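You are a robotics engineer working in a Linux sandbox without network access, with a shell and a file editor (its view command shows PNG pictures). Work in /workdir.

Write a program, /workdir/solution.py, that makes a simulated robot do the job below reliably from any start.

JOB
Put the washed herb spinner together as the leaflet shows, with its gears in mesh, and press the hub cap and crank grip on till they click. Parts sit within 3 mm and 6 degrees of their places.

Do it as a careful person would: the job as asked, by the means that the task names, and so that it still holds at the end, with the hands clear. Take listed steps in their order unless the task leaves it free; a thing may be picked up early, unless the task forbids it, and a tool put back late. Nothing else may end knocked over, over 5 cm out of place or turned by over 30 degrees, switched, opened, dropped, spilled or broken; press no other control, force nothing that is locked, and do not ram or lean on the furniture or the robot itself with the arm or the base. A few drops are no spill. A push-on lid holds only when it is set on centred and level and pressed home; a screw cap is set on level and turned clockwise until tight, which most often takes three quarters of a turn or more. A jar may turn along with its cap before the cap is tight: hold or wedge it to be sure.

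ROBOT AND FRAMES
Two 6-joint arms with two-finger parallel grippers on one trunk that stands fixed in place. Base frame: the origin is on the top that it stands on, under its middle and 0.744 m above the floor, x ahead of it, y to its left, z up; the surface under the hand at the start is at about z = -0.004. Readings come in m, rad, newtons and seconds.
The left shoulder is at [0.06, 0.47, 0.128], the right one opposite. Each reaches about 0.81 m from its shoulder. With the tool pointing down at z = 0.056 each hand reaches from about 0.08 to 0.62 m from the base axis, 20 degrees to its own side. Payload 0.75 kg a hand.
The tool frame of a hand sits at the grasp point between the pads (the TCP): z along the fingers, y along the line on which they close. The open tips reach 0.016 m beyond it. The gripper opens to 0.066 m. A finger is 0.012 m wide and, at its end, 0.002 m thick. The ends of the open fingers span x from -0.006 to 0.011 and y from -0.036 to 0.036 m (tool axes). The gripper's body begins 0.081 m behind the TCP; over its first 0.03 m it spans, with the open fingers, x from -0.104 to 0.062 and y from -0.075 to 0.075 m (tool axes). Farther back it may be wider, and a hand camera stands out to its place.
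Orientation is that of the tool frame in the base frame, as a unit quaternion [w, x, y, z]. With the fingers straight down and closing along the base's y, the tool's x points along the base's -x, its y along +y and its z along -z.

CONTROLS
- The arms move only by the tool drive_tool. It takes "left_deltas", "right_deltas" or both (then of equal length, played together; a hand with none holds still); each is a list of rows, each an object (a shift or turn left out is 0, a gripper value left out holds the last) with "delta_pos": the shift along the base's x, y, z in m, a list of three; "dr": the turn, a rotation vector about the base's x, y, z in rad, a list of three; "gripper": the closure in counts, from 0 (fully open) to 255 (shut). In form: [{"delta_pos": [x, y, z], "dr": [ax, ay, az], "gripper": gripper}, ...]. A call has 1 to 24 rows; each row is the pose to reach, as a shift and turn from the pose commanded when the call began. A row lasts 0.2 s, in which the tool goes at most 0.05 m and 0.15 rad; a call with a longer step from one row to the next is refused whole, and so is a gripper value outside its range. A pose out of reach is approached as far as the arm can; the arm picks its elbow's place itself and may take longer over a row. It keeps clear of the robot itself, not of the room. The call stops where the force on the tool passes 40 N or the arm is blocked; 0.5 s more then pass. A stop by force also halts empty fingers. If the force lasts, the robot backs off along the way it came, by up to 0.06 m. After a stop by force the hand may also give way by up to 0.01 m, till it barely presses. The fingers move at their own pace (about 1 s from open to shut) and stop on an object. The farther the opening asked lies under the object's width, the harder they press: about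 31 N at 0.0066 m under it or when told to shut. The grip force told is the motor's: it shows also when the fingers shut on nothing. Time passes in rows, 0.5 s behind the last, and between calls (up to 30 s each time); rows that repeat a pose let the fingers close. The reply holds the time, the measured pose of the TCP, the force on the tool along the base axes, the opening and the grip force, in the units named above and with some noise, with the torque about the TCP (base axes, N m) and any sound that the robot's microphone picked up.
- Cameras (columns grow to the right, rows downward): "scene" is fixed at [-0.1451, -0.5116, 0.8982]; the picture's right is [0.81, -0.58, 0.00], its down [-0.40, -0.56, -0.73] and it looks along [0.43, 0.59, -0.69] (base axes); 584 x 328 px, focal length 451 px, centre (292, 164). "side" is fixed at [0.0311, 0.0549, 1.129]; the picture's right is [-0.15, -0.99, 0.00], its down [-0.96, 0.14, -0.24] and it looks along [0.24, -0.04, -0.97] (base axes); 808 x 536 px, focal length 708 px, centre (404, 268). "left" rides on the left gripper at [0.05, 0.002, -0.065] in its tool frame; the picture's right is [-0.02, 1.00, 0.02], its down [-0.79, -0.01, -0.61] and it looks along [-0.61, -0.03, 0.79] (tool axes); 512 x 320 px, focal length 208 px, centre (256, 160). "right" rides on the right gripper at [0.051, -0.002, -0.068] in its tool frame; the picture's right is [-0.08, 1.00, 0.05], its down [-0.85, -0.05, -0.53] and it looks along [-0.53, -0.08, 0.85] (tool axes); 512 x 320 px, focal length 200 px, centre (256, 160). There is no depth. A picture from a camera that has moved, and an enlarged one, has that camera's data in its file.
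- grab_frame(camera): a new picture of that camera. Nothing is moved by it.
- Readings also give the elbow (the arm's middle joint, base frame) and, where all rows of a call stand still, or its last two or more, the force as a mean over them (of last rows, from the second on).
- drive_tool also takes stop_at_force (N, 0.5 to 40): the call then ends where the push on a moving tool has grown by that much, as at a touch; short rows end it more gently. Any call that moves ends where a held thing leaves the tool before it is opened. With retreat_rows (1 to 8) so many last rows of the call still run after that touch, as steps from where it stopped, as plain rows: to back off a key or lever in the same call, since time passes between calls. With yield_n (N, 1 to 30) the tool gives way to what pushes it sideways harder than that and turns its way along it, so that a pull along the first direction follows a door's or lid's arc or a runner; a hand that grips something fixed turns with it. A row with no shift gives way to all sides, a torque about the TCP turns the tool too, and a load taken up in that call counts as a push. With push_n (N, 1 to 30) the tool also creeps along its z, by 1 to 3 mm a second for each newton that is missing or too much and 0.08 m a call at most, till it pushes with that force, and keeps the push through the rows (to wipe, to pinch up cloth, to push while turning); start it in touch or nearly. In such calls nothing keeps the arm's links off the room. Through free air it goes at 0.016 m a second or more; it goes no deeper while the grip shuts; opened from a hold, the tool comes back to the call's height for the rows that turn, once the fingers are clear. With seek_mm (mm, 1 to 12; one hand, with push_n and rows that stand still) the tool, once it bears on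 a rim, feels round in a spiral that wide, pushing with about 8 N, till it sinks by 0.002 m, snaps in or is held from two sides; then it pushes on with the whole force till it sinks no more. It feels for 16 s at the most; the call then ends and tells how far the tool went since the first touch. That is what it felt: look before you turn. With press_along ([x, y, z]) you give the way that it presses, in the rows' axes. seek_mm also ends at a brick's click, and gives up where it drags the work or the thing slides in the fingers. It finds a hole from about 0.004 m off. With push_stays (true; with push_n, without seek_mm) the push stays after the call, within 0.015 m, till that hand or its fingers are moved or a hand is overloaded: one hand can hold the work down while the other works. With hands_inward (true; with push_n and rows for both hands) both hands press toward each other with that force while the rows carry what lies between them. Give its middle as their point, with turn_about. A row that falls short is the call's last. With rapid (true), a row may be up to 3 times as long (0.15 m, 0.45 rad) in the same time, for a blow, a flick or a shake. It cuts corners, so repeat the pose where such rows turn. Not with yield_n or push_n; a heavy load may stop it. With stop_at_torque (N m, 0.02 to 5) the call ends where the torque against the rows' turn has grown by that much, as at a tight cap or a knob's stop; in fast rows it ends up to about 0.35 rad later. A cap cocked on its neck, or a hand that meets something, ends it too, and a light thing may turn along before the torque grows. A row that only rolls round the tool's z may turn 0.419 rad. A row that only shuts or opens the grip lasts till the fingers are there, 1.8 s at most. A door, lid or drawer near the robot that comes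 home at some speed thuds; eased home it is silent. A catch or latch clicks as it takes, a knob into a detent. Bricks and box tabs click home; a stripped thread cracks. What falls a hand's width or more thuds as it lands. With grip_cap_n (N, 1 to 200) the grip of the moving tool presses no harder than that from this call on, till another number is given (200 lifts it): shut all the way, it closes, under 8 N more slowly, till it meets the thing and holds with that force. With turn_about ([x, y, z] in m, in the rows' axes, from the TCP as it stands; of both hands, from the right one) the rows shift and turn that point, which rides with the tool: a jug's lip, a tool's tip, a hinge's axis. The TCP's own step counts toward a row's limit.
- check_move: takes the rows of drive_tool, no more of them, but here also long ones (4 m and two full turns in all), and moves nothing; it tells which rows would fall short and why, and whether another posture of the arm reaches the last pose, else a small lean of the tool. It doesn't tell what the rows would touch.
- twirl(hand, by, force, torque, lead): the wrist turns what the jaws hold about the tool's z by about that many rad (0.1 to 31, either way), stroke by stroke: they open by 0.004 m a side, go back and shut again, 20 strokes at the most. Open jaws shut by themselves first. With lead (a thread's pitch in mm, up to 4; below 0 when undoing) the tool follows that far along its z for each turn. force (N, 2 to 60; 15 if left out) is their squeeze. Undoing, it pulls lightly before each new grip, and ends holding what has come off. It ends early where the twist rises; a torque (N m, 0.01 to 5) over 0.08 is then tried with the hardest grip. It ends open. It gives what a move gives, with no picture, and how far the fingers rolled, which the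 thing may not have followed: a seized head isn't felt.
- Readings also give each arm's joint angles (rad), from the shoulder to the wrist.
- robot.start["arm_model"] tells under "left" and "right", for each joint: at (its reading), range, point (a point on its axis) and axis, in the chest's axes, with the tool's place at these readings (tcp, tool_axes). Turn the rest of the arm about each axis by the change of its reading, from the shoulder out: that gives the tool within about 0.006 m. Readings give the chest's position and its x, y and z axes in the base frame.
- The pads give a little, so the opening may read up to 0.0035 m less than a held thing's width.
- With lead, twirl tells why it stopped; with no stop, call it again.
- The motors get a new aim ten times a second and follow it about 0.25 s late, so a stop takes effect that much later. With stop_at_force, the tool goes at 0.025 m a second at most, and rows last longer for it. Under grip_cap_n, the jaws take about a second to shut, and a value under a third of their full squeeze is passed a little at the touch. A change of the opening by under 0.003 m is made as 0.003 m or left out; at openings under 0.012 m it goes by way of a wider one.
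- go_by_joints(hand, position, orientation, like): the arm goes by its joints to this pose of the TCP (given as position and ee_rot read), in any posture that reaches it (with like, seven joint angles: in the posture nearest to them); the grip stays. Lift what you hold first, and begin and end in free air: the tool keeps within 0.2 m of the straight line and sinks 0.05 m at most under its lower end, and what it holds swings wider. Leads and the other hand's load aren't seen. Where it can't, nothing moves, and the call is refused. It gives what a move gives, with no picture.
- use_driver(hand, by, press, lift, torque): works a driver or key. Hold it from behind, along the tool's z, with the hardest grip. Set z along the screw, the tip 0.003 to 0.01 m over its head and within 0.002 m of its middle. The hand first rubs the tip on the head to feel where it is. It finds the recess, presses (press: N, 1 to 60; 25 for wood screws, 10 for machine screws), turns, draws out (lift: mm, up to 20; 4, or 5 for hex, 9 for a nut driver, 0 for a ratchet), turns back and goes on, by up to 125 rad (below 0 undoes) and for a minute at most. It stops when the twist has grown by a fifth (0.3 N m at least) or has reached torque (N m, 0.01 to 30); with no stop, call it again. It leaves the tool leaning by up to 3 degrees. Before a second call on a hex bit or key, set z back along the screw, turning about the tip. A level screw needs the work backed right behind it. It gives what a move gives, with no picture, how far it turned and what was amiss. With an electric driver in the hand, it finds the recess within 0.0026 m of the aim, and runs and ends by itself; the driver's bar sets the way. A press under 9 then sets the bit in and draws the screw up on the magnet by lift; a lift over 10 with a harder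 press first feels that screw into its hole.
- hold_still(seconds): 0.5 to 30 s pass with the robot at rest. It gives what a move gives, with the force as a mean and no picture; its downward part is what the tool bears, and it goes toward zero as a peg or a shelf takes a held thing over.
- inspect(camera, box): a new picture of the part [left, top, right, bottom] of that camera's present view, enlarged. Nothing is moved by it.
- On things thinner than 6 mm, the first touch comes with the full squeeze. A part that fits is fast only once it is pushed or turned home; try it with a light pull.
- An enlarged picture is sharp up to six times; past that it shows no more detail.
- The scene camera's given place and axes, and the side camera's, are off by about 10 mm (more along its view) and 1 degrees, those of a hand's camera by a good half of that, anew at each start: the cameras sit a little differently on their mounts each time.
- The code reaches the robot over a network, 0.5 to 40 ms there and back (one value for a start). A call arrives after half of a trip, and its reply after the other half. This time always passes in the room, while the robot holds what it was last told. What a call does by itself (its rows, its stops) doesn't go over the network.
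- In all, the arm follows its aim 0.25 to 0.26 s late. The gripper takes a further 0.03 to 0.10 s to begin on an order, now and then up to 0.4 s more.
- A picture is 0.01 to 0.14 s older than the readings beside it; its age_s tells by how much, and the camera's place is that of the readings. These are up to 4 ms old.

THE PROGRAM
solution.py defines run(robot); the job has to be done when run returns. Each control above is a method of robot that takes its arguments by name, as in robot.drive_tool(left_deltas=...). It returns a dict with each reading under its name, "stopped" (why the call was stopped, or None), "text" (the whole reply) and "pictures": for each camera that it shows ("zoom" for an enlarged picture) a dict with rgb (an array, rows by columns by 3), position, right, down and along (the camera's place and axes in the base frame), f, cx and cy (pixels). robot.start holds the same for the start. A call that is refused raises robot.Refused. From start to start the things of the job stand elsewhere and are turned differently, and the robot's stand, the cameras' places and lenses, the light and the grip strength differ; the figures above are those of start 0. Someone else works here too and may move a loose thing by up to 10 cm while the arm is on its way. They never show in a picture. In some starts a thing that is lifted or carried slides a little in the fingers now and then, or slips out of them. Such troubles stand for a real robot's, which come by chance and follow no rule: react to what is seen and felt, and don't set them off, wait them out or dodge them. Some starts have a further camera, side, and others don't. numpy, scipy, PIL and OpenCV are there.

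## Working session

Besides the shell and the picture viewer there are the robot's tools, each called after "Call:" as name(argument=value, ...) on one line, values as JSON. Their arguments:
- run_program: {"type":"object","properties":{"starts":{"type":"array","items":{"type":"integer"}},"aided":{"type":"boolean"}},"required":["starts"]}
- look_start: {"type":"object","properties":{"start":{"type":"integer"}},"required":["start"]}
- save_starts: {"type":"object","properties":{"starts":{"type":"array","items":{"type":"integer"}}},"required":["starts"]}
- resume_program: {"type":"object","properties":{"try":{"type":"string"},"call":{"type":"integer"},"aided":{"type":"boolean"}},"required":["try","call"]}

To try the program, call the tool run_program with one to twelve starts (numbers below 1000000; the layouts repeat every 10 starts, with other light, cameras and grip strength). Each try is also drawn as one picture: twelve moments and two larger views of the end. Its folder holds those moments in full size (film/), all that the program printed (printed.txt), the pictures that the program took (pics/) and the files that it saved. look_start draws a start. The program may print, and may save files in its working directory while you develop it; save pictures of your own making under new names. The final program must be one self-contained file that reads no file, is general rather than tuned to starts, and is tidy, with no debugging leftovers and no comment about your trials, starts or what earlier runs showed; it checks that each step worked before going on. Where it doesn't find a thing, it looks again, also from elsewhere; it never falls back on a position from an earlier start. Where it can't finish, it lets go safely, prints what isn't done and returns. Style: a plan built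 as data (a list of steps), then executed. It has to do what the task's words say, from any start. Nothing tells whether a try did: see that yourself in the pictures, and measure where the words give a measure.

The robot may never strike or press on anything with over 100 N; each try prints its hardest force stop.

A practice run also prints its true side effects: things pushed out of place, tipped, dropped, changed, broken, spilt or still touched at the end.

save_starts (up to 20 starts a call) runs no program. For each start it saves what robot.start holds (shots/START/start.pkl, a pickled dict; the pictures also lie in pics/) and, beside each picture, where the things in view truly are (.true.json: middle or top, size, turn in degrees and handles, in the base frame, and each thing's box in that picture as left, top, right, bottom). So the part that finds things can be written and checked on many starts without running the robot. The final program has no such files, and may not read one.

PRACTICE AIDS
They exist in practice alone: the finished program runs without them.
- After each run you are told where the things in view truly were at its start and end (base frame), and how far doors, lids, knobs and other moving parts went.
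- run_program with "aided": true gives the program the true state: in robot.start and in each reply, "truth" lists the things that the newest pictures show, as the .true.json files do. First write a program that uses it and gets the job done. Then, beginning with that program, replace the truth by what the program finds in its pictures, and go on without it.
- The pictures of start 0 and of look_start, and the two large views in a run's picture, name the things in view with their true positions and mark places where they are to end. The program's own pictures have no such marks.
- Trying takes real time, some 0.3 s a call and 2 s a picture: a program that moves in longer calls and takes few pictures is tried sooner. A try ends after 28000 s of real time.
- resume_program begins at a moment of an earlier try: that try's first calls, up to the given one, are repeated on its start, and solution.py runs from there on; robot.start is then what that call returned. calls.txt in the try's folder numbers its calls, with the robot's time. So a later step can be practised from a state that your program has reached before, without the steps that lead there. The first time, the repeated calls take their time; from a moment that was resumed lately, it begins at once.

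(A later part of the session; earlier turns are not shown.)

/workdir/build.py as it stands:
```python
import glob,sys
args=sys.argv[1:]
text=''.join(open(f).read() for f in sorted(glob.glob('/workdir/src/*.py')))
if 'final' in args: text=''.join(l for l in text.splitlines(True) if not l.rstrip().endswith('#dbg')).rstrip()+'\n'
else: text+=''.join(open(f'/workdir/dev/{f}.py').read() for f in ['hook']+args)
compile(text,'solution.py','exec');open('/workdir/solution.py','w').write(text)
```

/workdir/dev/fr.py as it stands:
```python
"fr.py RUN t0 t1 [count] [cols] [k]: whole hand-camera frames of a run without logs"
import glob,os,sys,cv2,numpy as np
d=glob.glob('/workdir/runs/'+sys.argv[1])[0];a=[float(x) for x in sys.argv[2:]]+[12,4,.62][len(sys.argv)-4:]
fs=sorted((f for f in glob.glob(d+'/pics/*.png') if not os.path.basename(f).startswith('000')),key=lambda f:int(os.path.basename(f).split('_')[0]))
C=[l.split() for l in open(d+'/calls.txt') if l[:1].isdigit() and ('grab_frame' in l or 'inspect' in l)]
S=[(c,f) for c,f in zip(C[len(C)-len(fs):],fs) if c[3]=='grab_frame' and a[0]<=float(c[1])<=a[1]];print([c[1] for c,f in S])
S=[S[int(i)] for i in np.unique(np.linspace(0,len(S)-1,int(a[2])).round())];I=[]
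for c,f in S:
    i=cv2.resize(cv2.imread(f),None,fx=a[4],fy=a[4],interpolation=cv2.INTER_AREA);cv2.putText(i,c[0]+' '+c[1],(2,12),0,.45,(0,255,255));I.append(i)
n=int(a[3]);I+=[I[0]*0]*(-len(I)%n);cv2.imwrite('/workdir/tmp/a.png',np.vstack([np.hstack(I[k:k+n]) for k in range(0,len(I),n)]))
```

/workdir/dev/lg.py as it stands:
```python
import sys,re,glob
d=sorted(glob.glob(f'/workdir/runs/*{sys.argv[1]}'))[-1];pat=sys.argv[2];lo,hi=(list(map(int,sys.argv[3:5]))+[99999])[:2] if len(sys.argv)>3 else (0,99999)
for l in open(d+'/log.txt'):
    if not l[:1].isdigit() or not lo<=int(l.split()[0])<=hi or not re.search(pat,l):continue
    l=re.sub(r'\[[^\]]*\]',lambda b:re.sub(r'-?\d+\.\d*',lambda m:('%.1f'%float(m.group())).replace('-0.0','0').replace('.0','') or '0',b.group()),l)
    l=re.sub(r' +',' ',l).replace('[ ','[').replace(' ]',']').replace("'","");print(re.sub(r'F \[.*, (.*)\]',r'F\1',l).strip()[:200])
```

```bash
cd /workdir; for d in runs/051_*; do echo $d $(wc -c < $d/printed.txt) $(head -c 200 $d/printed.txt); done; cat dev/stub.py; cat dev/hexplay.py; tail -42 runs/051_start127/calls.txt | cut -c1-150
```

```text
runs/051_start126 0
runs/051_start127 0
runs/051_start128 0
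runs/051_start129 0
runs/051_start130 0
runs/051_start131 0
runs/051_start132 0
runs/051_start133 0
runs/051_start134 0
runs/051_start135 0
def run(robot):
    for t in robot.start["truth"]:
        if t["name"] in ("spinner bowl","spinner basket","drive plate","spinner lid"):
            print(t["name"], t["centre"], t["yaw"], t.get("tilt"))
exec(open('/workdir/dev/load.py').read())
for d in sorted(sum((glob.glob(f'/workdir/runs/{a}_*') for a in sys.argv[1:]),[])):
    r=Run(os.path.basename(d));L=[l.split() for l in open(d+'/log.txt')]
    marks=[(int(w[0]),w[2][:4]) for w in L if len(w)>2 and w[1]=='CHECK' and w[2] not in('basket','drive','lid')]+[(99999,'end')]
    out=[]
    for n,name in marks:
        cur={}
        for t in r.truth:
            if t['n']>n:break
            for x in t['truth']:cur[x['name']]=x
        if 'pinion gear' not in cur: continue
        g=lambda k:cur[k]['yaw']
        out.append('%s %.0f'%(name,wrap(g('pinion gear')-g('drive plate'),60))+(' (w%.1f p%.0f l%.0f)'%(g('crank wheel'),g('drive plate'),g('spinner lid')) if name in('cran','hub','end') else ''))
    print(os.path.basename(d)[9:],'|'.join(out))
891 583.5 s grab_frame
892 583.5 s inspect
893 585.1 s drive_tool
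894 585.1 s grab_frame
895 585.1 s inspect
896 586.7 s drive_tool
897 586.7 s grab_frame
898 586.7 s inspect
899 587.9 s drive_tool
900 587.9 s grab_frame
901 587.9 s inspect
902 589.1 s drive_tool
903 594.4 s drive_tool
904 595.9 s drive_tool
905 599.2 s drive_tool
906 601.5 s drive_tool
907 603.7 s drive_tool
908 605.6 s drive_tool
909 607.3 s drive_tool
910 608.6 s drive_tool
911 609.7 s drive_tool
912 610.9 s drive_tool
913 612.8 s drive_tool
914 614.1 s drive_tool
915 617.8 s drive_tool
916 617.8 s grab_frame
917 617.8 s inspect
918 618.2 s inspect
919 619.5 s drive_tool
920 620.6 s drive_tool
921 621.9 s drive_tool
922 623.3 s drive_tool
923 624.2 s drive_tool
924 625.1 s drive_tool
925 626.2 s drive_tool
926 627.3 s drive_tool
927 628.2 s drive_tool
928 629.1 s drive_tool
929 630.0 s drive_tool
930 631.0 s drive_tool
931 631.9 s drive_tool
932 634.8 s drive_tool
```

View /workdir/runs/051_start134/film.png

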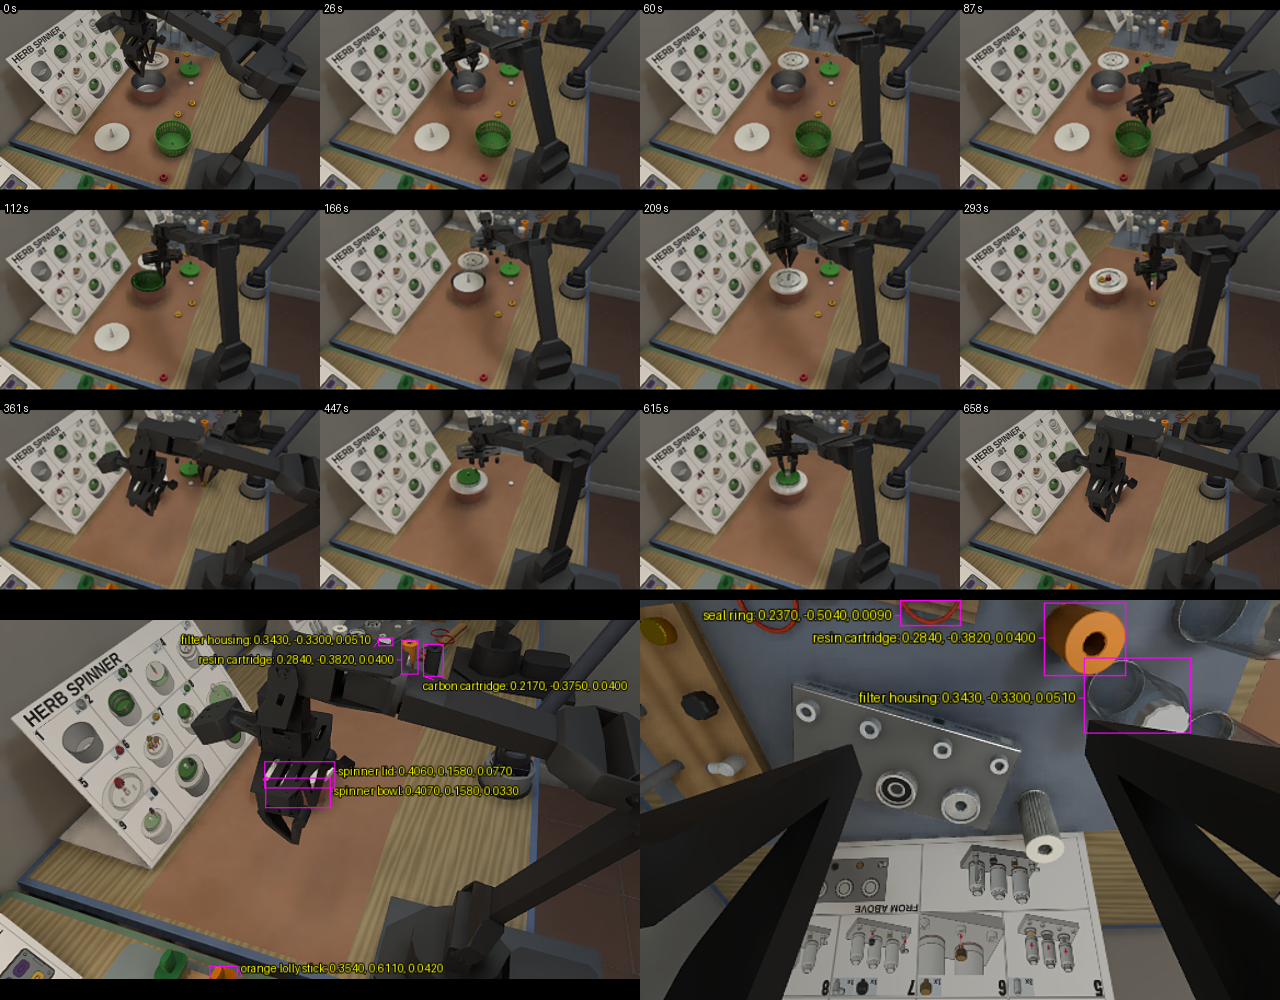

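```bash
cd /workdir && python dev/fr.py 051_start134 405 445 8 4 .62 >/dev/null && cp tmp/a.png tmp/a1.png; for s in 116 119; do ls runs/042_start$s/film | head -20 | tr '\n' ' '; tail -1 runs/042_start$s/calls.txt; done
```

```text
00_0s.png 01_36s.png 02_58s.png 03_94s.png 04_133s.png 05_166s.png 06_232s.png 07_286s.png 08_405s.png 09_557s.png 10_618s.png 11_694s.png 967 694.0 s drive_tool
00_0s.png 01_25s.png 02_63s.png 03_91s.png 04_131s.png 05_164s.png 06_228s.png 07_284s.png 08_394s.png 09_488s.png 10_636s.png 11_670s.png 948 670.1 s drive_tool
```

View /workdir/tmp/a1.png

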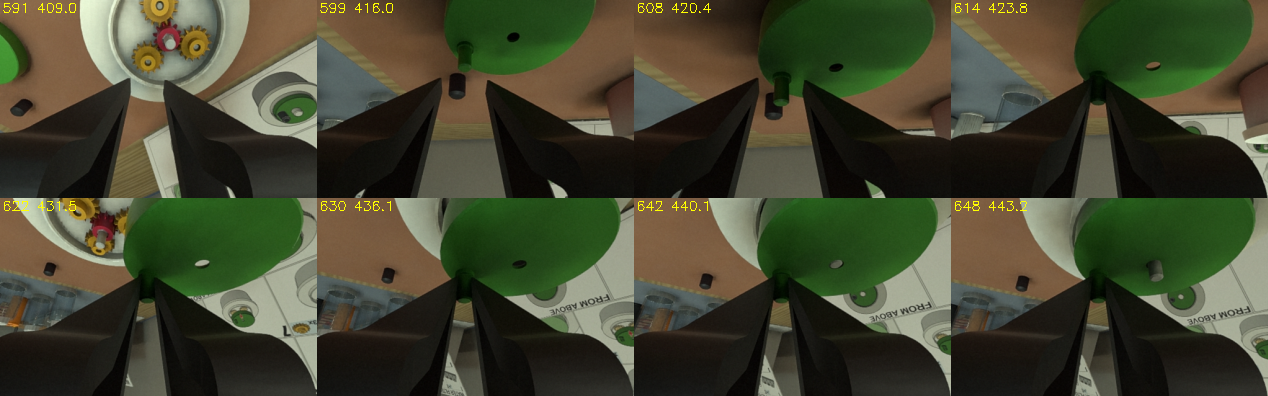

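```bash
cd /workdir && cat > dev/stub2.py <<'EOF'
def run(robot):
    seen = {}
    for source in (robot.start, robot.grab_frame(camera="left"), robot.grab_frame(camera="scene")):
        for t in source["truth"]:
            if any(w in t["name"] for w in ("spinner", "drive", "gear", "crank", "hub")):
                seen[t["name"], tuple(t["centre"])] = t
    for t in seen.values():
        print(t["name"], t["centre"], t["yaw"], t.get("tilt"))
EOF
cp dev/stub2.py solution.py; grep -n grab_frame runs/051_start134/calls.txt | tail -3; sed -n '/class Arm/,$p' src/40_arm*
```

```text
866:866 606.2 s grab_frame
869:869 607.9 s grab_frame
885:885 638.8 s grab_frame
class Arm:
    """One arm with its gripper and camera. Its moves take up the joints' friction in advance."""
    NUDGE = np.array([0, 0, 0, 0, 0, 0.04])
    FINE = [1, 3, 4, 5]
    EMPTY, FULL_OPENING = 0.7 * MM, 66.1 * MM

    def __init__(self, robot, side):
        self.robot, self.side, self.chain = robot, side, Chain(robot.start, side)
        self.offsets, self.friction = np.zeros(6), np.ones(6)
        self.last_way, self.last_lag, self.reversals = np.zeros(6), np.zeros(6), np.zeros(6)
        self.load, self.clicks, self.calibrated = None, 0, False
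        self._take(robot.start)
        self._reset_aim()
        self.picture = Picture(robot.start["pictures"][side])
        self.mount = inv(self.tool) @ self.picture.camera

    def _take(self, reply):
        self.reply = reply
        self.reading = np.array(reply[self.side + "_joint angles"], float)[Chain.JOINTS]
        self.opening = reply[self.side + "_grip_width"]
        if self.load is not None:
            self.load.pose = self.tool @ self.load.hand
        self.clicks += re.search(r"heard.*(snap|click)", reply.get("text") or "") is not None

    def _reset_aim(self):
        self.wanted, self.aim = self.reading, self.reading + self.chain.droop(self.reading)
        self.strain, self.lead = np.zeros(6), np.zeros(6)

    def _rebase(self):
        """Takes the place where the arm has come to rest as the one that its present aim stands for."""
        self.wanted = self.reading
        self.lead = self.aim - self.reading - self.strain - self.chain.droop(self.reading)

    @property
    def joints(self):
        return self.reading + self.offsets

    @property
    def tool(self):
        return self.chain.forward(self.joints)

    @property
    def goal(self):
        """Where the tool would be if nothing held it back."""
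        return self.chain.forward(self.wanted + self.offsets)

    @property
    def held_up(self):
        """How far something keeps the tool above its goal."""
        return self.tool[2, 3] - self.goal[2, 3]

    def heading(self, point):
        return bearing(point[:2] - self.chain.shoulder[:2])

    def _call(self, control, **arguments):
        try:
            return control(**arguments)
        except self.robot.Refused as refusal:
            raise Setback(f"the robot refused a call ({refusal})") from refusal

    def _drive(self, rows, **options):
        self._take(self._call(self.robot.drive_tool, **{self.side + "_deltas": rows}, **options))
        note_reply(self)  #dbg

    def _send(self, aims):
        """Sends joint aims as rows of tool poses, split where a step is too long for one row."""
        rows = [self.aim]
        for aim in aims:
            step = difference(self.chain.forward(aim), self.chain.forward(rows[-1]))
            count = int(max(norm(step[:3]) / 0.044, norm(step[3:]) / 0.135)) + 1
            rows += list(np.linspace(rows[-1], aim, count + 1)[1:])
        for first in range(1, len(rows), 24):
            batch, origin = rows[first:first + 24], self.chain.forward(self.aim)
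            changes = [difference(self.chain.forward(aim), origin).tolist() for aim in batch]
            self.aim = batch[-1]
            self._drive([{"delta_pos": change[:3], "dr": change[3:]} for change in changes])
            if self.reply["stopped"] or "short" in self.reply["text"] or np.abs(self.aim - self.reading).max() > 0.25:
                self._reset_aim()
                raise Stop(f"the {self.side} arm stopped ({self.reply['stopped'] or 'out of reach'})")

    def _follow(self, path, touching):
        """Takes the joints along a path, each aim leading by the friction in its direction of travel."""
        aims, anchor = [self.aim], path[0]
        travel = np.ptp(path, axis=0)
        for joints in path[1:]:
            moving = np.abs(joints - anchor) > np.minimum(0.5e-3, travel / 20)
            way = np.sign(np.where(moving, joints - anchor, self.strain)) * (travel > 0.4e-3)
            self.strain = way * self.friction * self.chain.drag(joints)
            anchor, self.wanted = np.where(moving, joints, anchor), joints - self.offsets
            aims.append(self.wanted + self.chain.droop(self.wanted) + self.lead + self.strain)
        before, last = self.reading, aims[-1]
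        # The motors ignore a tiny step, unless it comes together with a roll of the wrist.
        if not touching and norm(difference(self.chain.forward(last), self.chain.forward(self.aim))[:3]) < 2 * MM:
            aims[-1:] = last + self.NUDGE, last
        self._send(aims[1:] + [last])
        if touching:
            self.last_way = np.zeros(6)
        else:
            self._learn_friction(self.reading - before)

    def _learn_friction(self, moved):
        """A joint that has turned back shows its friction in how far its lag has changed."""
        lag = self.aim - self.reading - self.chain.droop(self.reading)
        way = np.sign(self.strain) * (moved * np.sign(self.strain) > 1.5e-3)
        if np.abs(moved[1:3]).max() > 0.2:
            self.last_way = np.zeros(6)
        turned = way * self.last_way < 0
        self.reversals += turned
        surprise = np.clip((way * (lag - self.last_lag) / 2 - 0.3e-3) / self.chain.drag(self.joints) - self.friction,
                           -0.5, 0.5)
        self.friction = np.clip(self.friction + turned * surprise / np.minimum(self.reversals + 1.5, 8), 0.1, 2)
        self.last_way, self.last_lag = np.where(way, way, self.last_way), np.where(way, lag, self.last_lag)

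    def move(self, *goals, speed=0.16, touching=False):
        """Moves the tool through poses in straight lines. In touch it goes on from its goal, not from its place."""
        if not touching:
            self._rebase()
        path, origin = [self.wanted + self.offsets], self.goal
        for goal in goals:
            change = difference(goal, origin)
            length = max(norm(change[:3]), 0.3 * norm(change[3:])) / (0.2 * speed)
            paces = np.ones(1) if length < 0.4 else np.r_[0.35, np.ones(int(length + 0.3)), 0.35]
            for share in np.cumsum(paces) / paces.sum():
                path.append(self.chain.inverse(self.chain.within_reach(nudged(origin, change * share)), path[-1]))
            origin = goal
        self._follow(path, touching)
        note("   move", self.side, change * U, "miss", difference(self.tool, goal) * U, "W", self.friction)  #dbg

    def travel(self, goal, height):
        """Goes to a pose by way of this height, turning the way round that keeps the wrist from winding up."""
        here = self.tool
        up, over = (shifted(end, UP * max(0.0, height - end[2, 3])) for end in (here, goal))
        turn = self.chain.posture(over)[2] - self.chain.posture(up)[2]
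        turn += wrap(self.heading(over[:3, 3]) - self.heading(up[:3, 3]))
        halfway = [pose(rot_z(turn / 2) @ up[:3, :3], (up[:3, 3] + over[:3, 3]) / 2)] * bool(abs(turn) > 2.2)
        self.move(*[up] * bool(height > here[2, 3]), *halfway, *[over] * bool(height > goal[2, 3]), goal)

    def trim(self, point, shift, spin=0.0, touching=False):
        """Shifts a point of the tool finely. The waist and the elbow, whose steps are coarse, stay still."""
        if not touching:
            self._rebase()
        joints, step = self.wanted + self.offsets, np.zeros(6)
        slope = self.chain.jacobian(joints)[:, self.FINE]
        at_point = slope[:3] + np.cross(slope[3:].T, point - self.tool[:3, 3]).T
        step[self.FINE] = np.linalg.solve(np.vstack([at_point, slope[5]]), np.r_[shift, spin])
        rows = int(max(norm(shift) / (4 * MM), abs(spin) / (4 * DEG))) + 1
        self._follow(np.linspace(joints, joints + step, rows + 1), touching)
        note("   trim", np.array(shift) / MM, spin / DEG, "miss", difference(self.tool, self.goal)[:3] / MM)  #dbg

    def bear_down(self, newtons):
        """Adds a straight downward push, by leading each soft joint with its share of the load."""
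        joints = self.wanted + self.offsets
        step = -newtons * self.chain.jacobian(self.joints)[2] / Chain.STIFFNESS
        self._follow(np.linspace(joints, joints + step, int(abs(newtons) / 4) + 2), touching=True)
        note("   bear", newtons, "miss", difference(self.tool, self.goal)[:3] / MM, "F", self.reply[self.side + "_wrist_force"])  #dbg

    def bend_elbow(self):
        """Brings an elbow that is straight, or bent backward, round to its working side, the hand about in place."""
        for _ in range(3):
            if self.reading[2] > Chain.LEAST_ELBOW:
                return
            joints = self.reading + (0.8 - self.reading[2]) * np.array([0, -0.6, 1, 0, -0.4, 0])
            tool = self.chain.forward(joints)
            self._take(self._call(self.robot.go_by_joints, hand=self.side, position=tool[:3, 3].tolist(),
                                  orientation=np.roll(Rotation.from_matrix(tool[:3, :3]).as_quat(), 1).tolist(),
                                  like=np.insert(joints, 2, 0).tolist()))
            note("ELBOW", self.reading)  #dbg
            self.aim = joints
            with suppress(Stop):
                self._send([self.reading + self.chain.droop(self.reading)])
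            self._reset_aim()

    def relax(self):
        """Takes the push off whatever the hand bears on."""
        with suppress(Stop):
            self.move(self.tool, speed=0.04, touching=True)

    def unload(self):
        self.load.hand, self.load = None, None

    def grip(self, opening):
        counts = int(np.clip(round(255 * (1 - opening / self.FULL_OPENING)), 0, 255))
        self._drive([{"gripper": counts}] * 2)

    def view_from(self, tool, scale):
        """The camera's view from this pose of the hand, in which the fingers hide what they cover."""
        view = View(self.picture, tool @ self.mount, scale)
        view.screen(Fingers(self.opening), tool, MM)
        return view

    def look(self, scale):
        self.picture = Picture(self._call(self.robot.grab_frame, camera=self.side)["pictures"][self.side])
        view = self.view_from(self.tool, scale)
        view.source = lambda box: self._call(self.robot.inspect, camera=self.side, box=box)["pictures"]["zoom"]
        return view

    def calibrate(self):
        """Finds where the camera really sits, from the dark outline of the open fingers."""
        if self.calibrated:
            return
        view, fingers, tool = self.look(1.0), Fingers(self.opening), self.tool
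        view.screens = []
        picture, points = view.pictures[0], view.local(apply(tool, fingers.points * MM))
        cores = np.array([fingers.place((2, 2, 4), side) for side in np.sign(fingers.points[:, 1])])
        pixels = picture.project(points)
        ahead = picture.project(view.local(apply(tool, (fingers.points + fingers.tangents) * MM)))
        inward = unit(ahead - pixels)[:, ::-1] * (2.5, -2.5)
        inward *= np.sign(((picture.project(view.local(apply(tool, cores * MM))) - pixels) * inward).sum(1))[:, None]
        steps = np.arange(-15, 16) * MM
        shifts = np.stack(np.meshgrid(steps, steps, 1.5 * steps[::2]), -1).reshape(-1, 3)
        pixels, light = picture.project(points + shifts[:, None]), np.log(picture.rgb.max(-1) + 12)
        contrast = np.tanh(2 * (picture.sample(pixels - inward, light) - picture.sample(pixels + inward, light)))
        guess = shifted(tool, view.camera[:3, :3] @ shifts[contrast.mean(1).argmax()])
        fit = view.fit(fingers, guess, 3 * MM, 0.4 * DEG, 0.4 * DEG, reach=1.5 * MM)
        if fit.score > 0.6:
            self.mount, self.calibrated = inv(fit.pose) @ view.camera, True
        note("FINGERS", self.side, fit.score)  #dbg
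```

Call:
resume_program(try="051_start127", call=902, aided=true)

```text
start 127: the program ran to its end; ended at 589 s after 2 calls; force stops 0; side effects: sp cap is still touched; picture: runs/052_start127/film.png
truly, at the start (base frame, m): spinner bowl middle [0.382, 0.192, 0.036], turned -80.0 degrees; spinner basket middle [0.239, 0.383, 0.026], turned -87.0 degrees; drive plate middle [0.496, 0.407, 0.022], turned -88.0 degrees; spinner lid middle [0.472, 0.044, 0.008], turned -88.0 degrees; pinion gear middle [0.248, 0.141, 0.003], turned -71.0 degrees; idler gear middle [0.294, 0.513, 0.003], turned -101.0 degrees; idler gear middle [0.342, -0.112, 0.003], turned -91.0 degrees; idler gear middle [0.184, 0.207, 0.003], turned -105.0 degrees; crank wheel middle [0.312, 0.018, 0.016], turned -105.0 degrees; hub cap middle [0.182, -0.022, 0.001], turned 118.0 degrees; crank grip middle [0.204, 0.277, 0.008], turned 57.0 degrees; filter housing middle [0.277, -0.187, 0.055], turned 108.0 degrees; filter housing middle [0.479, -0.183, 0.055], turned 82.0 degrees; filter housing middle [0.416, -0.257, 0.055], turned 113.0 degrees; purple lolly stick middle [0.278, 0.669, 0.042], turned -88.0 degrees; orange lolly stick middle [0.353, 0.671, 0.042], turned -88.0 degrees
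truly, at the end (base frame, m): spinner bowl middle [0.382, 0.191, 0.036], turned -80.0 degrees; spinner basket middle [0.382, 0.191, 0.035], turned -84.0 degrees; drive plate middle [0.382, 0.191, 0.089], turned -118.0 degrees; spinner lid middle [0.381, 0.191, 0.084], turned 151.0 degrees; pinion gear middle [0.381, 0.191, 0.091], turned -118.0 degrees; idler gear middle [0.357, 0.204, 0.091], turned -136.0 degrees; idler gear middle [0.382, 0.164, 0.091], turned 105.0 degrees; idler gear middle [0.405, 0.205, 0.091], turned -64.0 degrees; crank wheel middle [0.382, 0.191, 0.105], turned -130.0 degrees; hub cap middle [0.382, 0.191, 0.115], turned 74.0 degrees; crank grip middle [0.358, 0.162, 0.124], turned 56.0 degrees; resin cartridge middle [0.334, -0.353, 0.04], turned -115.0 degrees; seal ring middle [0.23, -0.489, 0.009], turned -83.0 degrees; seal rest middle [0.23, -0.489, 0.0], turned -83.0 degrees; seal ring middle [0.22, -0.398, 0.009], turned -83.0 degrees; carbon cartridge middle [0.265, -0.314, 0.04], turned -87.0 degrees
spinner bowl [0.382, 0.191, 0.036] -80.0 0
spinner basket [0.382, 0.191, 0.035] -84.0 0
drive plate [0.382, 0.191, 0.089] -118.0 0
spinner lid [0.381, 0.191, 0.084] 151.0 0
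pinion gear [0.381, 0.191, 0.091] -118.0 0
idler gear [0.357, 0.204, 0.091] -136.0 0
idler gear [0.382, 0.164, 0.091] 105.0 0
idler gear [0.405, 0.205, 0.091] -64.0 0
crank wheel [0.382, 0.191, 0.105] -130.0 0
hub cap [0.382, 0.191, 0.115] 74.0 0
crank grip [0.358, 0.162, 0.124] 56.0 0
```

Call:
resume_program(try="051_start127", call=904, aided=true)

```text
start 127: the program ran to its end; ended at 596 s after 2 calls; force stops 0; side effects: sp cap is still touched; picture: runs/053_start127/film.png
truly, at the start (base frame, m): spinner bowl middle [0.382, 0.192, 0.036], turned -80.0 degrees; spinner basket middle [0.239, 0.383, 0.026], turned -87.0 degrees; drive plate middle [0.496, 0.407, 0.022], turned -88.0 degrees; spinner lid middle [0.472, 0.044, 0.008], turned -88.0 degrees; pinion gear middle [0.248, 0.141, 0.003], turned -71.0 degrees; idler gear middle [0.294, 0.513, 0.003], turned -101.0 degrees; idler gear middle [0.342, -0.112, 0.003], turned -91.0 degrees; idler gear middle [0.184, 0.207, 0.003], turned -105.0 degrees; crank wheel middle [0.312, 0.018, 0.016], turned -105.0 degrees; hub cap middle [0.182, -0.022, 0.001], turned 118.0 degrees; crank grip middle [0.204, 0.277, 0.008], turned 57.0 degrees; filter housing middle [0.277, -0.187, 0.055], turned 108.0 degrees; filter housing middle [0.479, -0.183, 0.055], turned 82.0 degrees; filter housing middle [0.416, -0.257, 0.055], turned 113.0 degrees; purple lolly stick middle [0.278, 0.669, 0.042], turned -88.0 degrees; orange lolly stick middle [0.353, 0.671, 0.042], turned -88.0 degrees
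truly, at the end (base frame, m): spinner bowl middle [0.382, 0.191, 0.036], turned -80.0 degrees; spinner lid middle [0.382, 0.192, 0.084], turned 151.0 degrees; crank wheel middle [0.381, 0.192, 0.105], turned -112.0 degrees; hub cap middle [0.382, 0.193, 0.115], turned -36.0 degrees; crank grip middle [0.368, 0.158, 0.124], turned 73.0 degrees; resin cartridge middle [0.334, -0.353, 0.04], turned -115.0 degrees; seal ring middle [0.23, -0.489, 0.009], turned -83.0 degrees; seal rest middle [0.23, -0.489, 0.0], turned -83.0 degrees; seal ring middle [0.22, -0.398, 0.009], turned -83.0 degrees; carbon cartridge middle [0.265, -0.314, 0.04], turned -87.0 degrees; seal ring middle [0.269, -0.614, 0.003], turned -89.0 degrees; herb spinner leaflet middle [0.691, 0.248, 0.135], turned -89.0 degrees; filter base middle [0.443, -0.534, 0.017], turned -115.0 degrees; sediment cartridge middle [0.448, -0.334, 0.04], turned -108.0 degrees; filter housing middle [0.416, -0.257, 0.055], turned 113.0 degrees; filter housing middle [0.277, -0.187, 0.055], turned 108.0 degrees
spinner bowl [0.382, 0.191, 0.036] -80.0 0
spinner lid [0.382, 0.192, 0.084] 151.0 0
crank wheel [0.381, 0.192, 0.105] -112.0 0
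hub cap [0.382, 0.193, 0.115] -36.0 1
crank grip [0.368, 0.158, 0.124] 73.0 0
herb spinner leaflet [0.691, 0.248, 0.135] -89.0 0
```

```bash
cd /workdir; python dev/lg.py 038_start99 'TURNED|FOLLOWED|ALL ' | head -30 | cut -c1-260; grep -n "def note_all" -A12 src/* dev/*.py build.py | head -30
```

```text
939 TURNED 110
941 TURNED -48
943 TURNED 31
945 TURNED -26
947 TURNED 21
949 TURNED -16
951 TURNED 8
959 FOLLOWED 20.36
959 ALL DONE
dev/hook.py:48:def note_all():
dev/hook.py-49-    c={t['name']:t for t in DBG['truth'] or []}
dev/hook.py-50-    if 'pinion gear' in c and 'drive plate' in c: note('   YAWS','hex',wrap(c['pinion gear']['yaw']-c['drive plate']['yaw'],60),*[f"{KN[TK[t['name']]]}{t['yaw']:.0f}/{t.get('tilt')}" for t in DBG['truth'] if t['name'] in TK])
```

```bash
cd /workdir && for r in runs/037_* runs/038_* runs/041_*; do echo $r; python dev/lg.py $(basename $r) 'TURNED|FOLLOWED|YAWS' | head -18 | cut -c1-170; done 2>&1 | head -130; grep -n "TEETH" src/25* src/10* | head
```

```text
runs/037_start103
931 TURNED 65
931 YAWS hex -11.0 bowl-86/0 basket-96/0 plate-17/0 lid-149/0 pinion152/0 idler-27/0 idler-169/0 idler170/0 wheel-130/0 cap119/0 grip142/0
933 TURNED -48
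933 YAWS hex 10.0 bowl-86/0 basket-97/0 plate-64/0 lid-149/0 pinion126/0 idler-13/0 idler-158/0 idler175/0 wheel-128/0 cap72/0 grip143/0
935 TURNED 31
935 YAWS hex -8.0 bowl-86/0 basket-96/0 plate-33/0 lid-149/0 pinion139/0 idler-15/0 idler-160/0 idler178/0 wheel-126/0 cap102/0 grip146/0
937 TURNED -26
937 YAWS hex 9.0 bowl-86/0 basket-96/0 plate-59/0 lid-149/0 pinion130/0 idler-16/0 idler-161/0 idler177/0 wheel-128/0 cap77/0 grip143/0
939 TURNED 21
939 YAWS hex -4.0 bowl-86/0 basket-95/0 plate-38/0 lid-149/0 pinion138/0 idler-15/0 idler-159/0 idler177/0 wheel-126/0 cap97/0 grip146/0
941 TURNED -16
941 YAWS hex 4.0 bowl-86/0 basket-95/0 plate-54/1 lid-149/0 pinion130/0 idler-16/0 idler-159/0 idler177/0 wheel-128/0 cap81/1 grip143/0
943 TURNED 6
943 YAWS hex 4.0 bowl-86/0 basket-95/0 plate-49/0 lid-149/0 pinion135/0 idler-14/0 idler-158/0 idler177/0 wheel-125/0 cap87/0 grip146/0
951 FOLLOWED 8.01
951 YAWS hex 3.0 bowl-86/0 basket-95/0 plate-49/0 lid-149/0 pinion134/0 idler-11/0 idler-158/0 idler178/0 wheel-125/0 cap86/0 grip146/0
runs/037_start111
1048 TURNED 65
1048 YAWS hex -10.0 bowl-88/0 basket-64/0 plate-59/0 lid-28/0 pinion-9/0 idler-110/0 idler84/0 idler79/0 wheel-151/0 cap-114/0 grip-77/0
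1050 TURNED -48
1050 YAWS hex 9.0 bowl-88/0 basket-75/0 plate-104/0 lid-28/0 pinion-35/0 idler-101/0 idler89/0 idler94/0 wheel-149/0 cap-161/0 grip-75/0
1052 TURNED 31
1052 YAWS hex -9.0 bowl-88/0 basket-71/0 plate-73/0 lid-28/0 pinion-22/0 idler-103/0 idler91/0 idler91/0 wheel-149/0 cap-130/0 grip-75/0
1054 TURNED -26
1054 YAWS hex 6.0 bowl-88/0 basket-95/0 plate-99/0 lid-28/0 pinion-33/0 idler-102/0 idler91/0 idler93/0 wheel-149/0 cap-156/0 grip-75/0
1056 TURNED 21
1056 YAWS hex -4.0 bowl-88/0 basket-90/0 plate-78/0 lid-28/0 pinion-22/0 idler-102/0 idler91/0 idler90/0 wheel-149/0 cap-136/0 grip-75/0
1058 TURNED -16
1058 YAWS hex 3.0 bowl-88/0 basket-106/0 plate-94/0 lid-28/0 pinion-31/0 idler-102/0 idler91/0 idler91/0 wheel-149/0 cap-151/0 grip-75/0
1060 TURNED 6
1060 YAWS hex 3.0 bowl-88/0 basket-106/0 plate-88/0 lid-28/0 pinion-25/0 idler-102/0 idler91/0 idler92/0 wheel-149/0 cap-146/0 grip-75/0
1068 FOLLOWED 9.05
1068 YAWS hex 3.0 bowl-88/0 basket-106/0 plate-88/0 lid-28/0 pinion-25/0 idler-102/0 idler91/0 idler92/0 wheel-149/0 cap-146/0 grip-75/0
runs/037_start112
988 TURNED 65
988 YAWS hex -10.0 bowl-62/0 basket-41/0 plate-163/0 lid-108/0 pinion-53/0 idler-23/0 idler19/0 idler-74/0 wheel128/0 cap-27/0 grip98/0
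990 TURNED -48
990 YAWS hex 10.0 bowl-62/0 basket-75/0 plate155/0 lid-108/0 pinion-75/0 idler-22/0 idler31/0 idler-66/0 wheel129/0 cap-75/0 grip98/0
992 TURNED 31
992 YAWS hex -7.0 bowl-62/0 basket-55/0 plate-176/0 lid-108/0 pinion-63/0 idler-22/0 idler27/0 idler-68/0 wheel129/0 cap-44/0 grip98/0
994 TURNED -26
994 YAWS hex 6.0 bowl-62/0 basket-71/0 plate161/0 lid-108/0 pinion-73/0 idler-22/0 idler28/0 idler-67/0 wheel129/0 cap-70/0 grip98/0
996 TURNED 21
996 YAWS hex -4.0 bowl-62/0 basket-69/0 plate-178/0 lid-108/0 pinion-62/0 idler-22/0 idler27/0 idler-68/0 wheel129/0 cap-49/0 grip98/0
998 TURNED -16
998 YAWS hex 3.0 bowl-62/0 basket-69/0 plate166/0 lid-108/0 pinion-71/0 idler-22/0 idler27/0 idler-68/0 wheel129/0 cap-65/0 grip98/0
1000 TURNED 6
1000 YAWS hex 4.0 bowl-62/0 basket-69/0 plate172/0 lid-108/0 pinion-64/0 idler-22/0 idler27/0 idler-68/0 wheel129/0 cap-59/0 grip98/0
1008 FOLLOWED 5.17
1008 YAWS hex 4.0 bowl-62/0 basket-69/0 plate172/0 lid-108/0 pinion-64/0 idler-22/0 idler27/0 idler-68/0 wheel129/0 cap-59/0 grip98/0
runs/037_start99
898 TURNED 65
898 YAWS hex -15.0 bowl-98/0 basket-81/0 plate-75/0 lid-53/0 pinion-30/0 idler53/0 idler-88/0 idler-139/0 wheel12/0 cap170/0 grip-57/0
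900 TURNED -48
900 YAWS hex 10.0 bowl-98/0 basket-112/0 plate-122/0 lid-53/0 pinion-52/0 idler64/0 idler-85/0 idler-132/0 wheel13/0 cap122/0 grip-57/0
902 TURNED 31
902 YAWS hex -8.0 bowl-98/0 basket-109/0 plate-91/0 lid-53/0 pinion-39/0 idler59/0 idler-85/0 idler-134/0 wheel13/0 cap153/0 grip-57/0
904 TURNED -26
904 YAWS hex 9.0 bowl-98/0 basket-126/0 plate-117/0 lid-53/0 pinion-48/0 idler61/0 idler-85/0 idler-134/0 wheel13/0 cap127/0 grip-57/0
906 TURNED 21
906 YAWS hex -2.0 bowl-98/0 basket-126/0 plate-96/0 lid-53/0 pinion-38/0 idler59/0 idler-85/0 idler-134/0 wheel13/0 cap148/0 grip-57/0
908 TURNED -16
908 YAWS hex 5.0 bowl-98/0 basket-126/0 plate-112/0 lid-53/0 pinion-47/0 idler60/0 idler-85/0 idler-133/0 wheel13/0 cap132/0 grip-57/0
910 TURNED 6
910 YAWS hex 4.0 bowl-98/0 basket-126/0 plate-106/0 lid-53/0 pinion-42/0 idler60/0 idler-85/0 idler-133/0 wheel13/0 cap138/0 grip-57/0
918 FOLLOWED -1.97
918 YAWS hex 3.0 bowl-98/0 basket-126/0 plate-106/0 lid-53/0 pinion-43/0 idler60/0 idler-85/0 idler-133/0 wheel13/0 cap138/0 grip-57/0
950 TURNED 65
950 YAWS hex -16.0 bowl-96/0 basket-73/0 plate-51/0 lid-50/0 pinion-7/1 idler40/0 idler-102/0 idler-151/0 wheel10/0 cap-157/1 grip-60/0
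runs/038_start104
runs/038_start105
1023 TURNED 110
1023 YAWS hex 10.0 bowl-100/0 basket179/0 plate-170/0 lid-75/0 pinion140/0 idler131/0 idler38/0 idler9/0 wheel-139/0 cap-35/0 grip-171/0
1025 TURNED -48
1025 YAWS hex -10.0 bowl-100/0 basket179/0 plate-122/0 lid-75/0 pinion168/0 idler121/0 idler24/0 idler-3/0 wheel-141/0 cap13/0 grip-173/0
1027 TURNED 31
1027 YAWS hex 9.0 bowl-100/0 basket179/0 plate-153/0 lid-75/0 pinion156/0 idler122/0 idler25/0 idler-1/0 wheel-142/0 cap-18/0 grip-173/0
1029 TURNED -26
1029 YAWS hex -5.0 bowl-100/0 basket179/0 plate-128/0 lid-75/0 pinion167/0 idler119/0 idler23/0 idler-1/0 wheel-142/0 cap8/0 grip-173/0
1031 TURNED 21
1031 YAWS hex 5.0 bowl-100/0 basket179/0 plate-148/0 lid-75/0 pinion157/0 idler120/0 idler24/0 idler-1/0 wheel-142/0 cap-13/0 grip-173/0
1033 TURNED -16
1033 YAWS hex -1.0 bowl-100/0 basket179/0 plate-132/0 lid-75/0 pinion167/0 idler120/0 idler23/0 idler-1/0 wheel-142/0 cap3/0 grip-173/0
1035 TURNED 8
1035 YAWS hex -1.0 bowl-100/0 basket179/0 plate-140/0 lid-75/0 pinion159/0 idler120/0 idler23/0 idler-1/0 wheel-142/0 cap-5/0 grip-173/0
1043 FOLLOWED 24.15
1043 YAWS hex 0.0 bowl-100/0 basket179/0 plate-140/0 lid-75/0 pinion160/0 idler119/0 idler23/0 idler-2/0 wheel-142/0 cap-5/0 grip-174/0
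runs/038_start106
963 TURNED 110
963 YAWS hex 10.0 bowl-122/0 basket-140/0 plate174/0 lid-84/0 pinion-116/0 idler-159/0 idler-43/0 idler10/0 wheel-112/0 cap68/0 grip-32/0
965 TURNED -48
965 YAWS hex -10.0 bowl-122/0 basket-112/0 plate-143/0 lid-84/0 pinion-93/0 idler-169/0 idler-44/0 idler1/0 wheel-113/0 cap116/0 grip-32/0
967 TURNED 31
967 YAWS hex 8.0 bowl-122/0 basket-130/0 plate-173/0 lid-84/0 pinion-105/0 idler-168/0 idler-45/0 idler3/0 wheel-113/0 cap85/0 grip-33/0
969 TURNED -26
969 YAWS hex -7.0 bowl-122/0 basket-118/0 plate-148/0 lid-84/0 pinion-95/0 idler-168/0 idler-45/0 idler2/0 wheel-113/0 cap111/0 grip-32/0
971 TURNED 21
971 YAWS hex 3.0 bowl-122/0 basket-127/0 plate-168/0 lid-84/0 pinion-105/0 idler-168/0 idler-45/0 idler3/0 wheel-113/0 cap90/0 grip-33/0
973 TURNED -16
973 YAWS hex -3.0 bowl-122/0 basket-124/0 plate-153/0 lid-84/0 pinion-96/0 idler-168/0 idler-45/0 idler2/0 wheel-113/0 cap106/0 grip-32/0
975 TURNED 8
975 YAWS hex -2.0 bowl-122/0 basket-130/0 plate-161/0 lid-84/0 pinion-103/0 idler-168/0 idler-45/0 idler2/0 wheel-113/0 cap98/0 grip-32/0
983 FOLLOWED 19.5
983 YAWS hex -1.0 bowl-122/0 basket-131/0 plate-161/0 lid-84/0 pinion-102/0 idler-168/0 idler-46/0 idler2/0 wheel-114/0 cap98/0 grip-34/0
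runs/038_start99
939 TURNED 110
939 YAWS hex 10.0 bowl-101/0 basket-146/0 plate129/1 lid-105/0 pinion-161/1 idler151/0 idler-15/0 idler-44/0 wheel37/0 cap-23/1 grip-33/0
941 TURNED -48
941 YAWS hex -10.0 bowl-101/0 basket-145/0 plate177/1 lid-104/0 pinion-133/1 idler138/0 idler-28/0 idler-51/0 wheel35/0 cap24/1 grip-36/0
943 TURNED 31
943 YAWS hex 9.0 bowl-101/0 basket-148/0 plate146/1 lid-104/0 pinion-145/1 idler139/0 idler-25/0 idler-51/0 wheel34/0 cap-6/1 grip-36/0
945 TURNED -26
945 YAWS hex -8.0 bowl-101/0 basket-147/1 plate172/1 lid-104/0 pinion-136/1 idler139/0 idler-26/0 idler-51/0 wheel34/0 cap19/1 grip-36/0
947 TURNED 21
947 YAWS hex 4.0 bowl-101/0 basket-148/0 plate151/1 lid-104/0 pinion-145/1 idler139/0 idler-25/0 idler-51/0 wheel34/0 cap-1/1 grip-36/0
949 TURNED -16
949 YAWS hex -3.0 bowl-101/0 basket-147/1 plate167/1 lid-104/0 pinion-136/1 idler139/0 idler-25/0 idler-51/0 wheel35/0 cap14/1 grip-36/0
951 TURNED 8
951 YAWS hex -3.0 bowl-101/0 basket-152/0 plate159/1 lid-104/0 pinion-144/1 idler139/0 idler-25/0 idler-51/0 wheel35/0 cap6/1 grip-36/0
959 FOLLOWED 20.36
959 YAWS hex -2.0 bowl-101/0 basket-152/0 plate159/0 lid-104/0 pinion-143/0 idler139/0 idler-26/0 idler-51/0 wheel35/0 cap6/0 grip-36/0
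runs/041_start104
1252 TURNED 110
1252 YAWS hex -10.0 bowl-84/0 basket-102/0 plate20/2 lid-82/0 pinion10/2 idler-82/0 idler-148/0 idler-6/0 wheel-149/2 cap-54/2 grip-68/2
1254 TURNED -48
1254 YAWS hex 9.0 bowl-84/0 basket-102/0 plate-27/1 lid-82/0 pinion-18/1 idler-67/0 idler-140/0 idler7/0 wheel-147/1 cap-101/1 grip-65/1
1256 TURNED 31
1256 YAWS hex -9.0 bowl-84/0 basket-102/0 plate3/2 lid-82/0 pinion-6/2 idler-69/0 idler-138/0 idler5/0 wheel-144/2 cap-71/2 grip-63/2
1258 TURNED -26
src/25_parts.py:110:PINION_TEETH, IDLER_TEETH, RING_TEETH = 12, 15, 42
src/25_parts.py:131:                                 .foot(9.78), 6.1, 18), PINION_TEETH, 9.78),
src/25_parts.py:136:                            (1, 2, 3, 4), (2,)).foot(4.2, 12.8), IDLER_TEETH, 12.8),
```

```bash
cd /workdir && cat > dev/stub3.py <<'EOF'
import numpy as np
from scipy.spatial.transform import Rotation as R
OLD = (110, -48, 31, -26, 21, -16, 8)
NEW = (110, -48, 32, -26, 22, -18, 14, -11, 9, -7, 5, -2)
def run(robot):
    rep = robot.start
    def yaws():
        seen = {}
        for cam in ("left", "scene", "side"):
            try: src = robot.grab_frame(camera=cam)
            except robot.Refused: continue
            for t in src["truth"]: seen[t["name"]] = t["yaw"]
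            if "pinion gear" in seen and "drive plate" in seen: break
        else:
            return "?"
        return "%d(c%d)" % ((seen["pinion gear"] - seen["drive plate"] + 30) % 60 - 30, (seen["hub cap"] - seen["drive plate"]) % 360)
    way = -np.sign(rep["left_joint angles"][6])
    print("start", yaws(), way)
    for name, seq, w in (("old", OLD, way), ("new", NEW, -way), ("new", NEW, way), ("old", OLD, -way)):
        out = []
        for a in seq:
            z = R.from_quat(np.roll(rep["left_ee_rot"], -1)).as_matrix()[:, 2]
            n = int(abs(a) / 4) + 1
            ang = list(np.radians(np.linspace(0, a * w, n + 1)[1:])); ang.append(ang[-1]); base = 0
            while ang:
                rep = robot.drive_tool(left_deltas=[{"dr": (z * (x - base)).tolist()} for x in ang[:24]])
                base, ang = ang[:24][-1], ang[24:]
            out.append(yaws())
        print(name, w, *out)
EOF
cp dev/stub3.py solution.py
```

```text
(no output)
```

Call:
resume_program(try="051_start127", call=902, aided=true)

```text
start 127: the program ran to its end; ended at 680 s after 159 calls; force stops 0; side effects: sp cap is still touched; picture: runs/054_start127/film.png
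truly, at the start (base frame, m): spinner bowl middle [0.382, 0.192, 0.036], turned -80.0 degrees; spinner basket middle [0.239, 0.383, 0.026], turned -87.0 degrees; drive plate middle [0.496, 0.407, 0.022], turned -88.0 degrees; spinner lid middle [0.472, 0.044, 0.008], turned -88.0 degrees; pinion gear middle [0.248, 0.141, 0.003], turned -71.0 degrees; idler gear middle [0.294, 0.513, 0.003], turned -101.0 degrees; idler gear middle [0.342, -0.112, 0.003], turned -91.0 degrees; idler gear middle [0.184, 0.207, 0.003], turned -105.0 degrees; crank wheel middle [0.312, 0.018, 0.016], turned -105.0 degrees; hub cap middle [0.182, -0.022, 0.001], turned 118.0 degrees; crank grip middle [0.204, 0.277, 0.008], turned 57.0 degrees; filter housing middle [0.277, -0.187, 0.055], turned 108.0 degrees; filter housing middle [0.479, -0.183, 0.055], turned 82.0 degrees; filter housing middle [0.416, -0.257, 0.055], turned 113.0 degrees; purple lolly stick middle [0.278, 0.669, 0.042], turned -88.0 degrees; orange lolly stick middle [0.353, 0.671, 0.042], turned -88.0 degrees
truly, at the end (base frame, m): spinner bowl middle [0.381, 0.192, 0.036], turned -81.0 degrees; spinner lid middle [0.38, 0.192, 0.084], turned 150.0 degrees; crank wheel middle [0.38, 0.192, 0.105], turned -115.0 degrees; hub cap middle [0.38, 0.192, 0.115], turned 54.0 degrees; crank grip middle [0.364, 0.158, 0.124], turned 70.0 degrees; resin cartridge middle [0.334, -0.353, 0.04], turned -115.0 degrees; seal ring middle [0.23, -0.489, 0.009], turned -83.0 degrees; seal rest middle [0.23, -0.489, 0.0], turned -83.0 degrees; seal ring middle [0.22, -0.398, 0.009], turned -83.0 degrees; carbon cartridge middle [0.265, -0.314, 0.04], turned -87.0 degrees; seal ring middle [0.269, -0.614, 0.003], turned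 -89.0 degrees; herb spinner leaflet middle [0.691, 0.248, 0.135], turned -89.0 degrees; filter base middle [0.443, -0.534, 0.017], turned -115.0 degrees; sediment cartridge middle [0.448, -0.334, 0.04], turned -108.0 degrees; filter housing middle [0.416, -0.257, 0.055], turned 113.0 degrees; filter housing middle [0.277, -0.187, 0.055], turned 108.0 degrees
start ? -1.0
old -1.0 ? ? ? ? ? ? ?
new 1.0 ? ? ? ? ? ? ? ? ? ? ? ?
new -1.0 ? ? ? ? ? ? ? ? ? ? ? ?
old 1.0 ? ? ? ? ? ? ?
```

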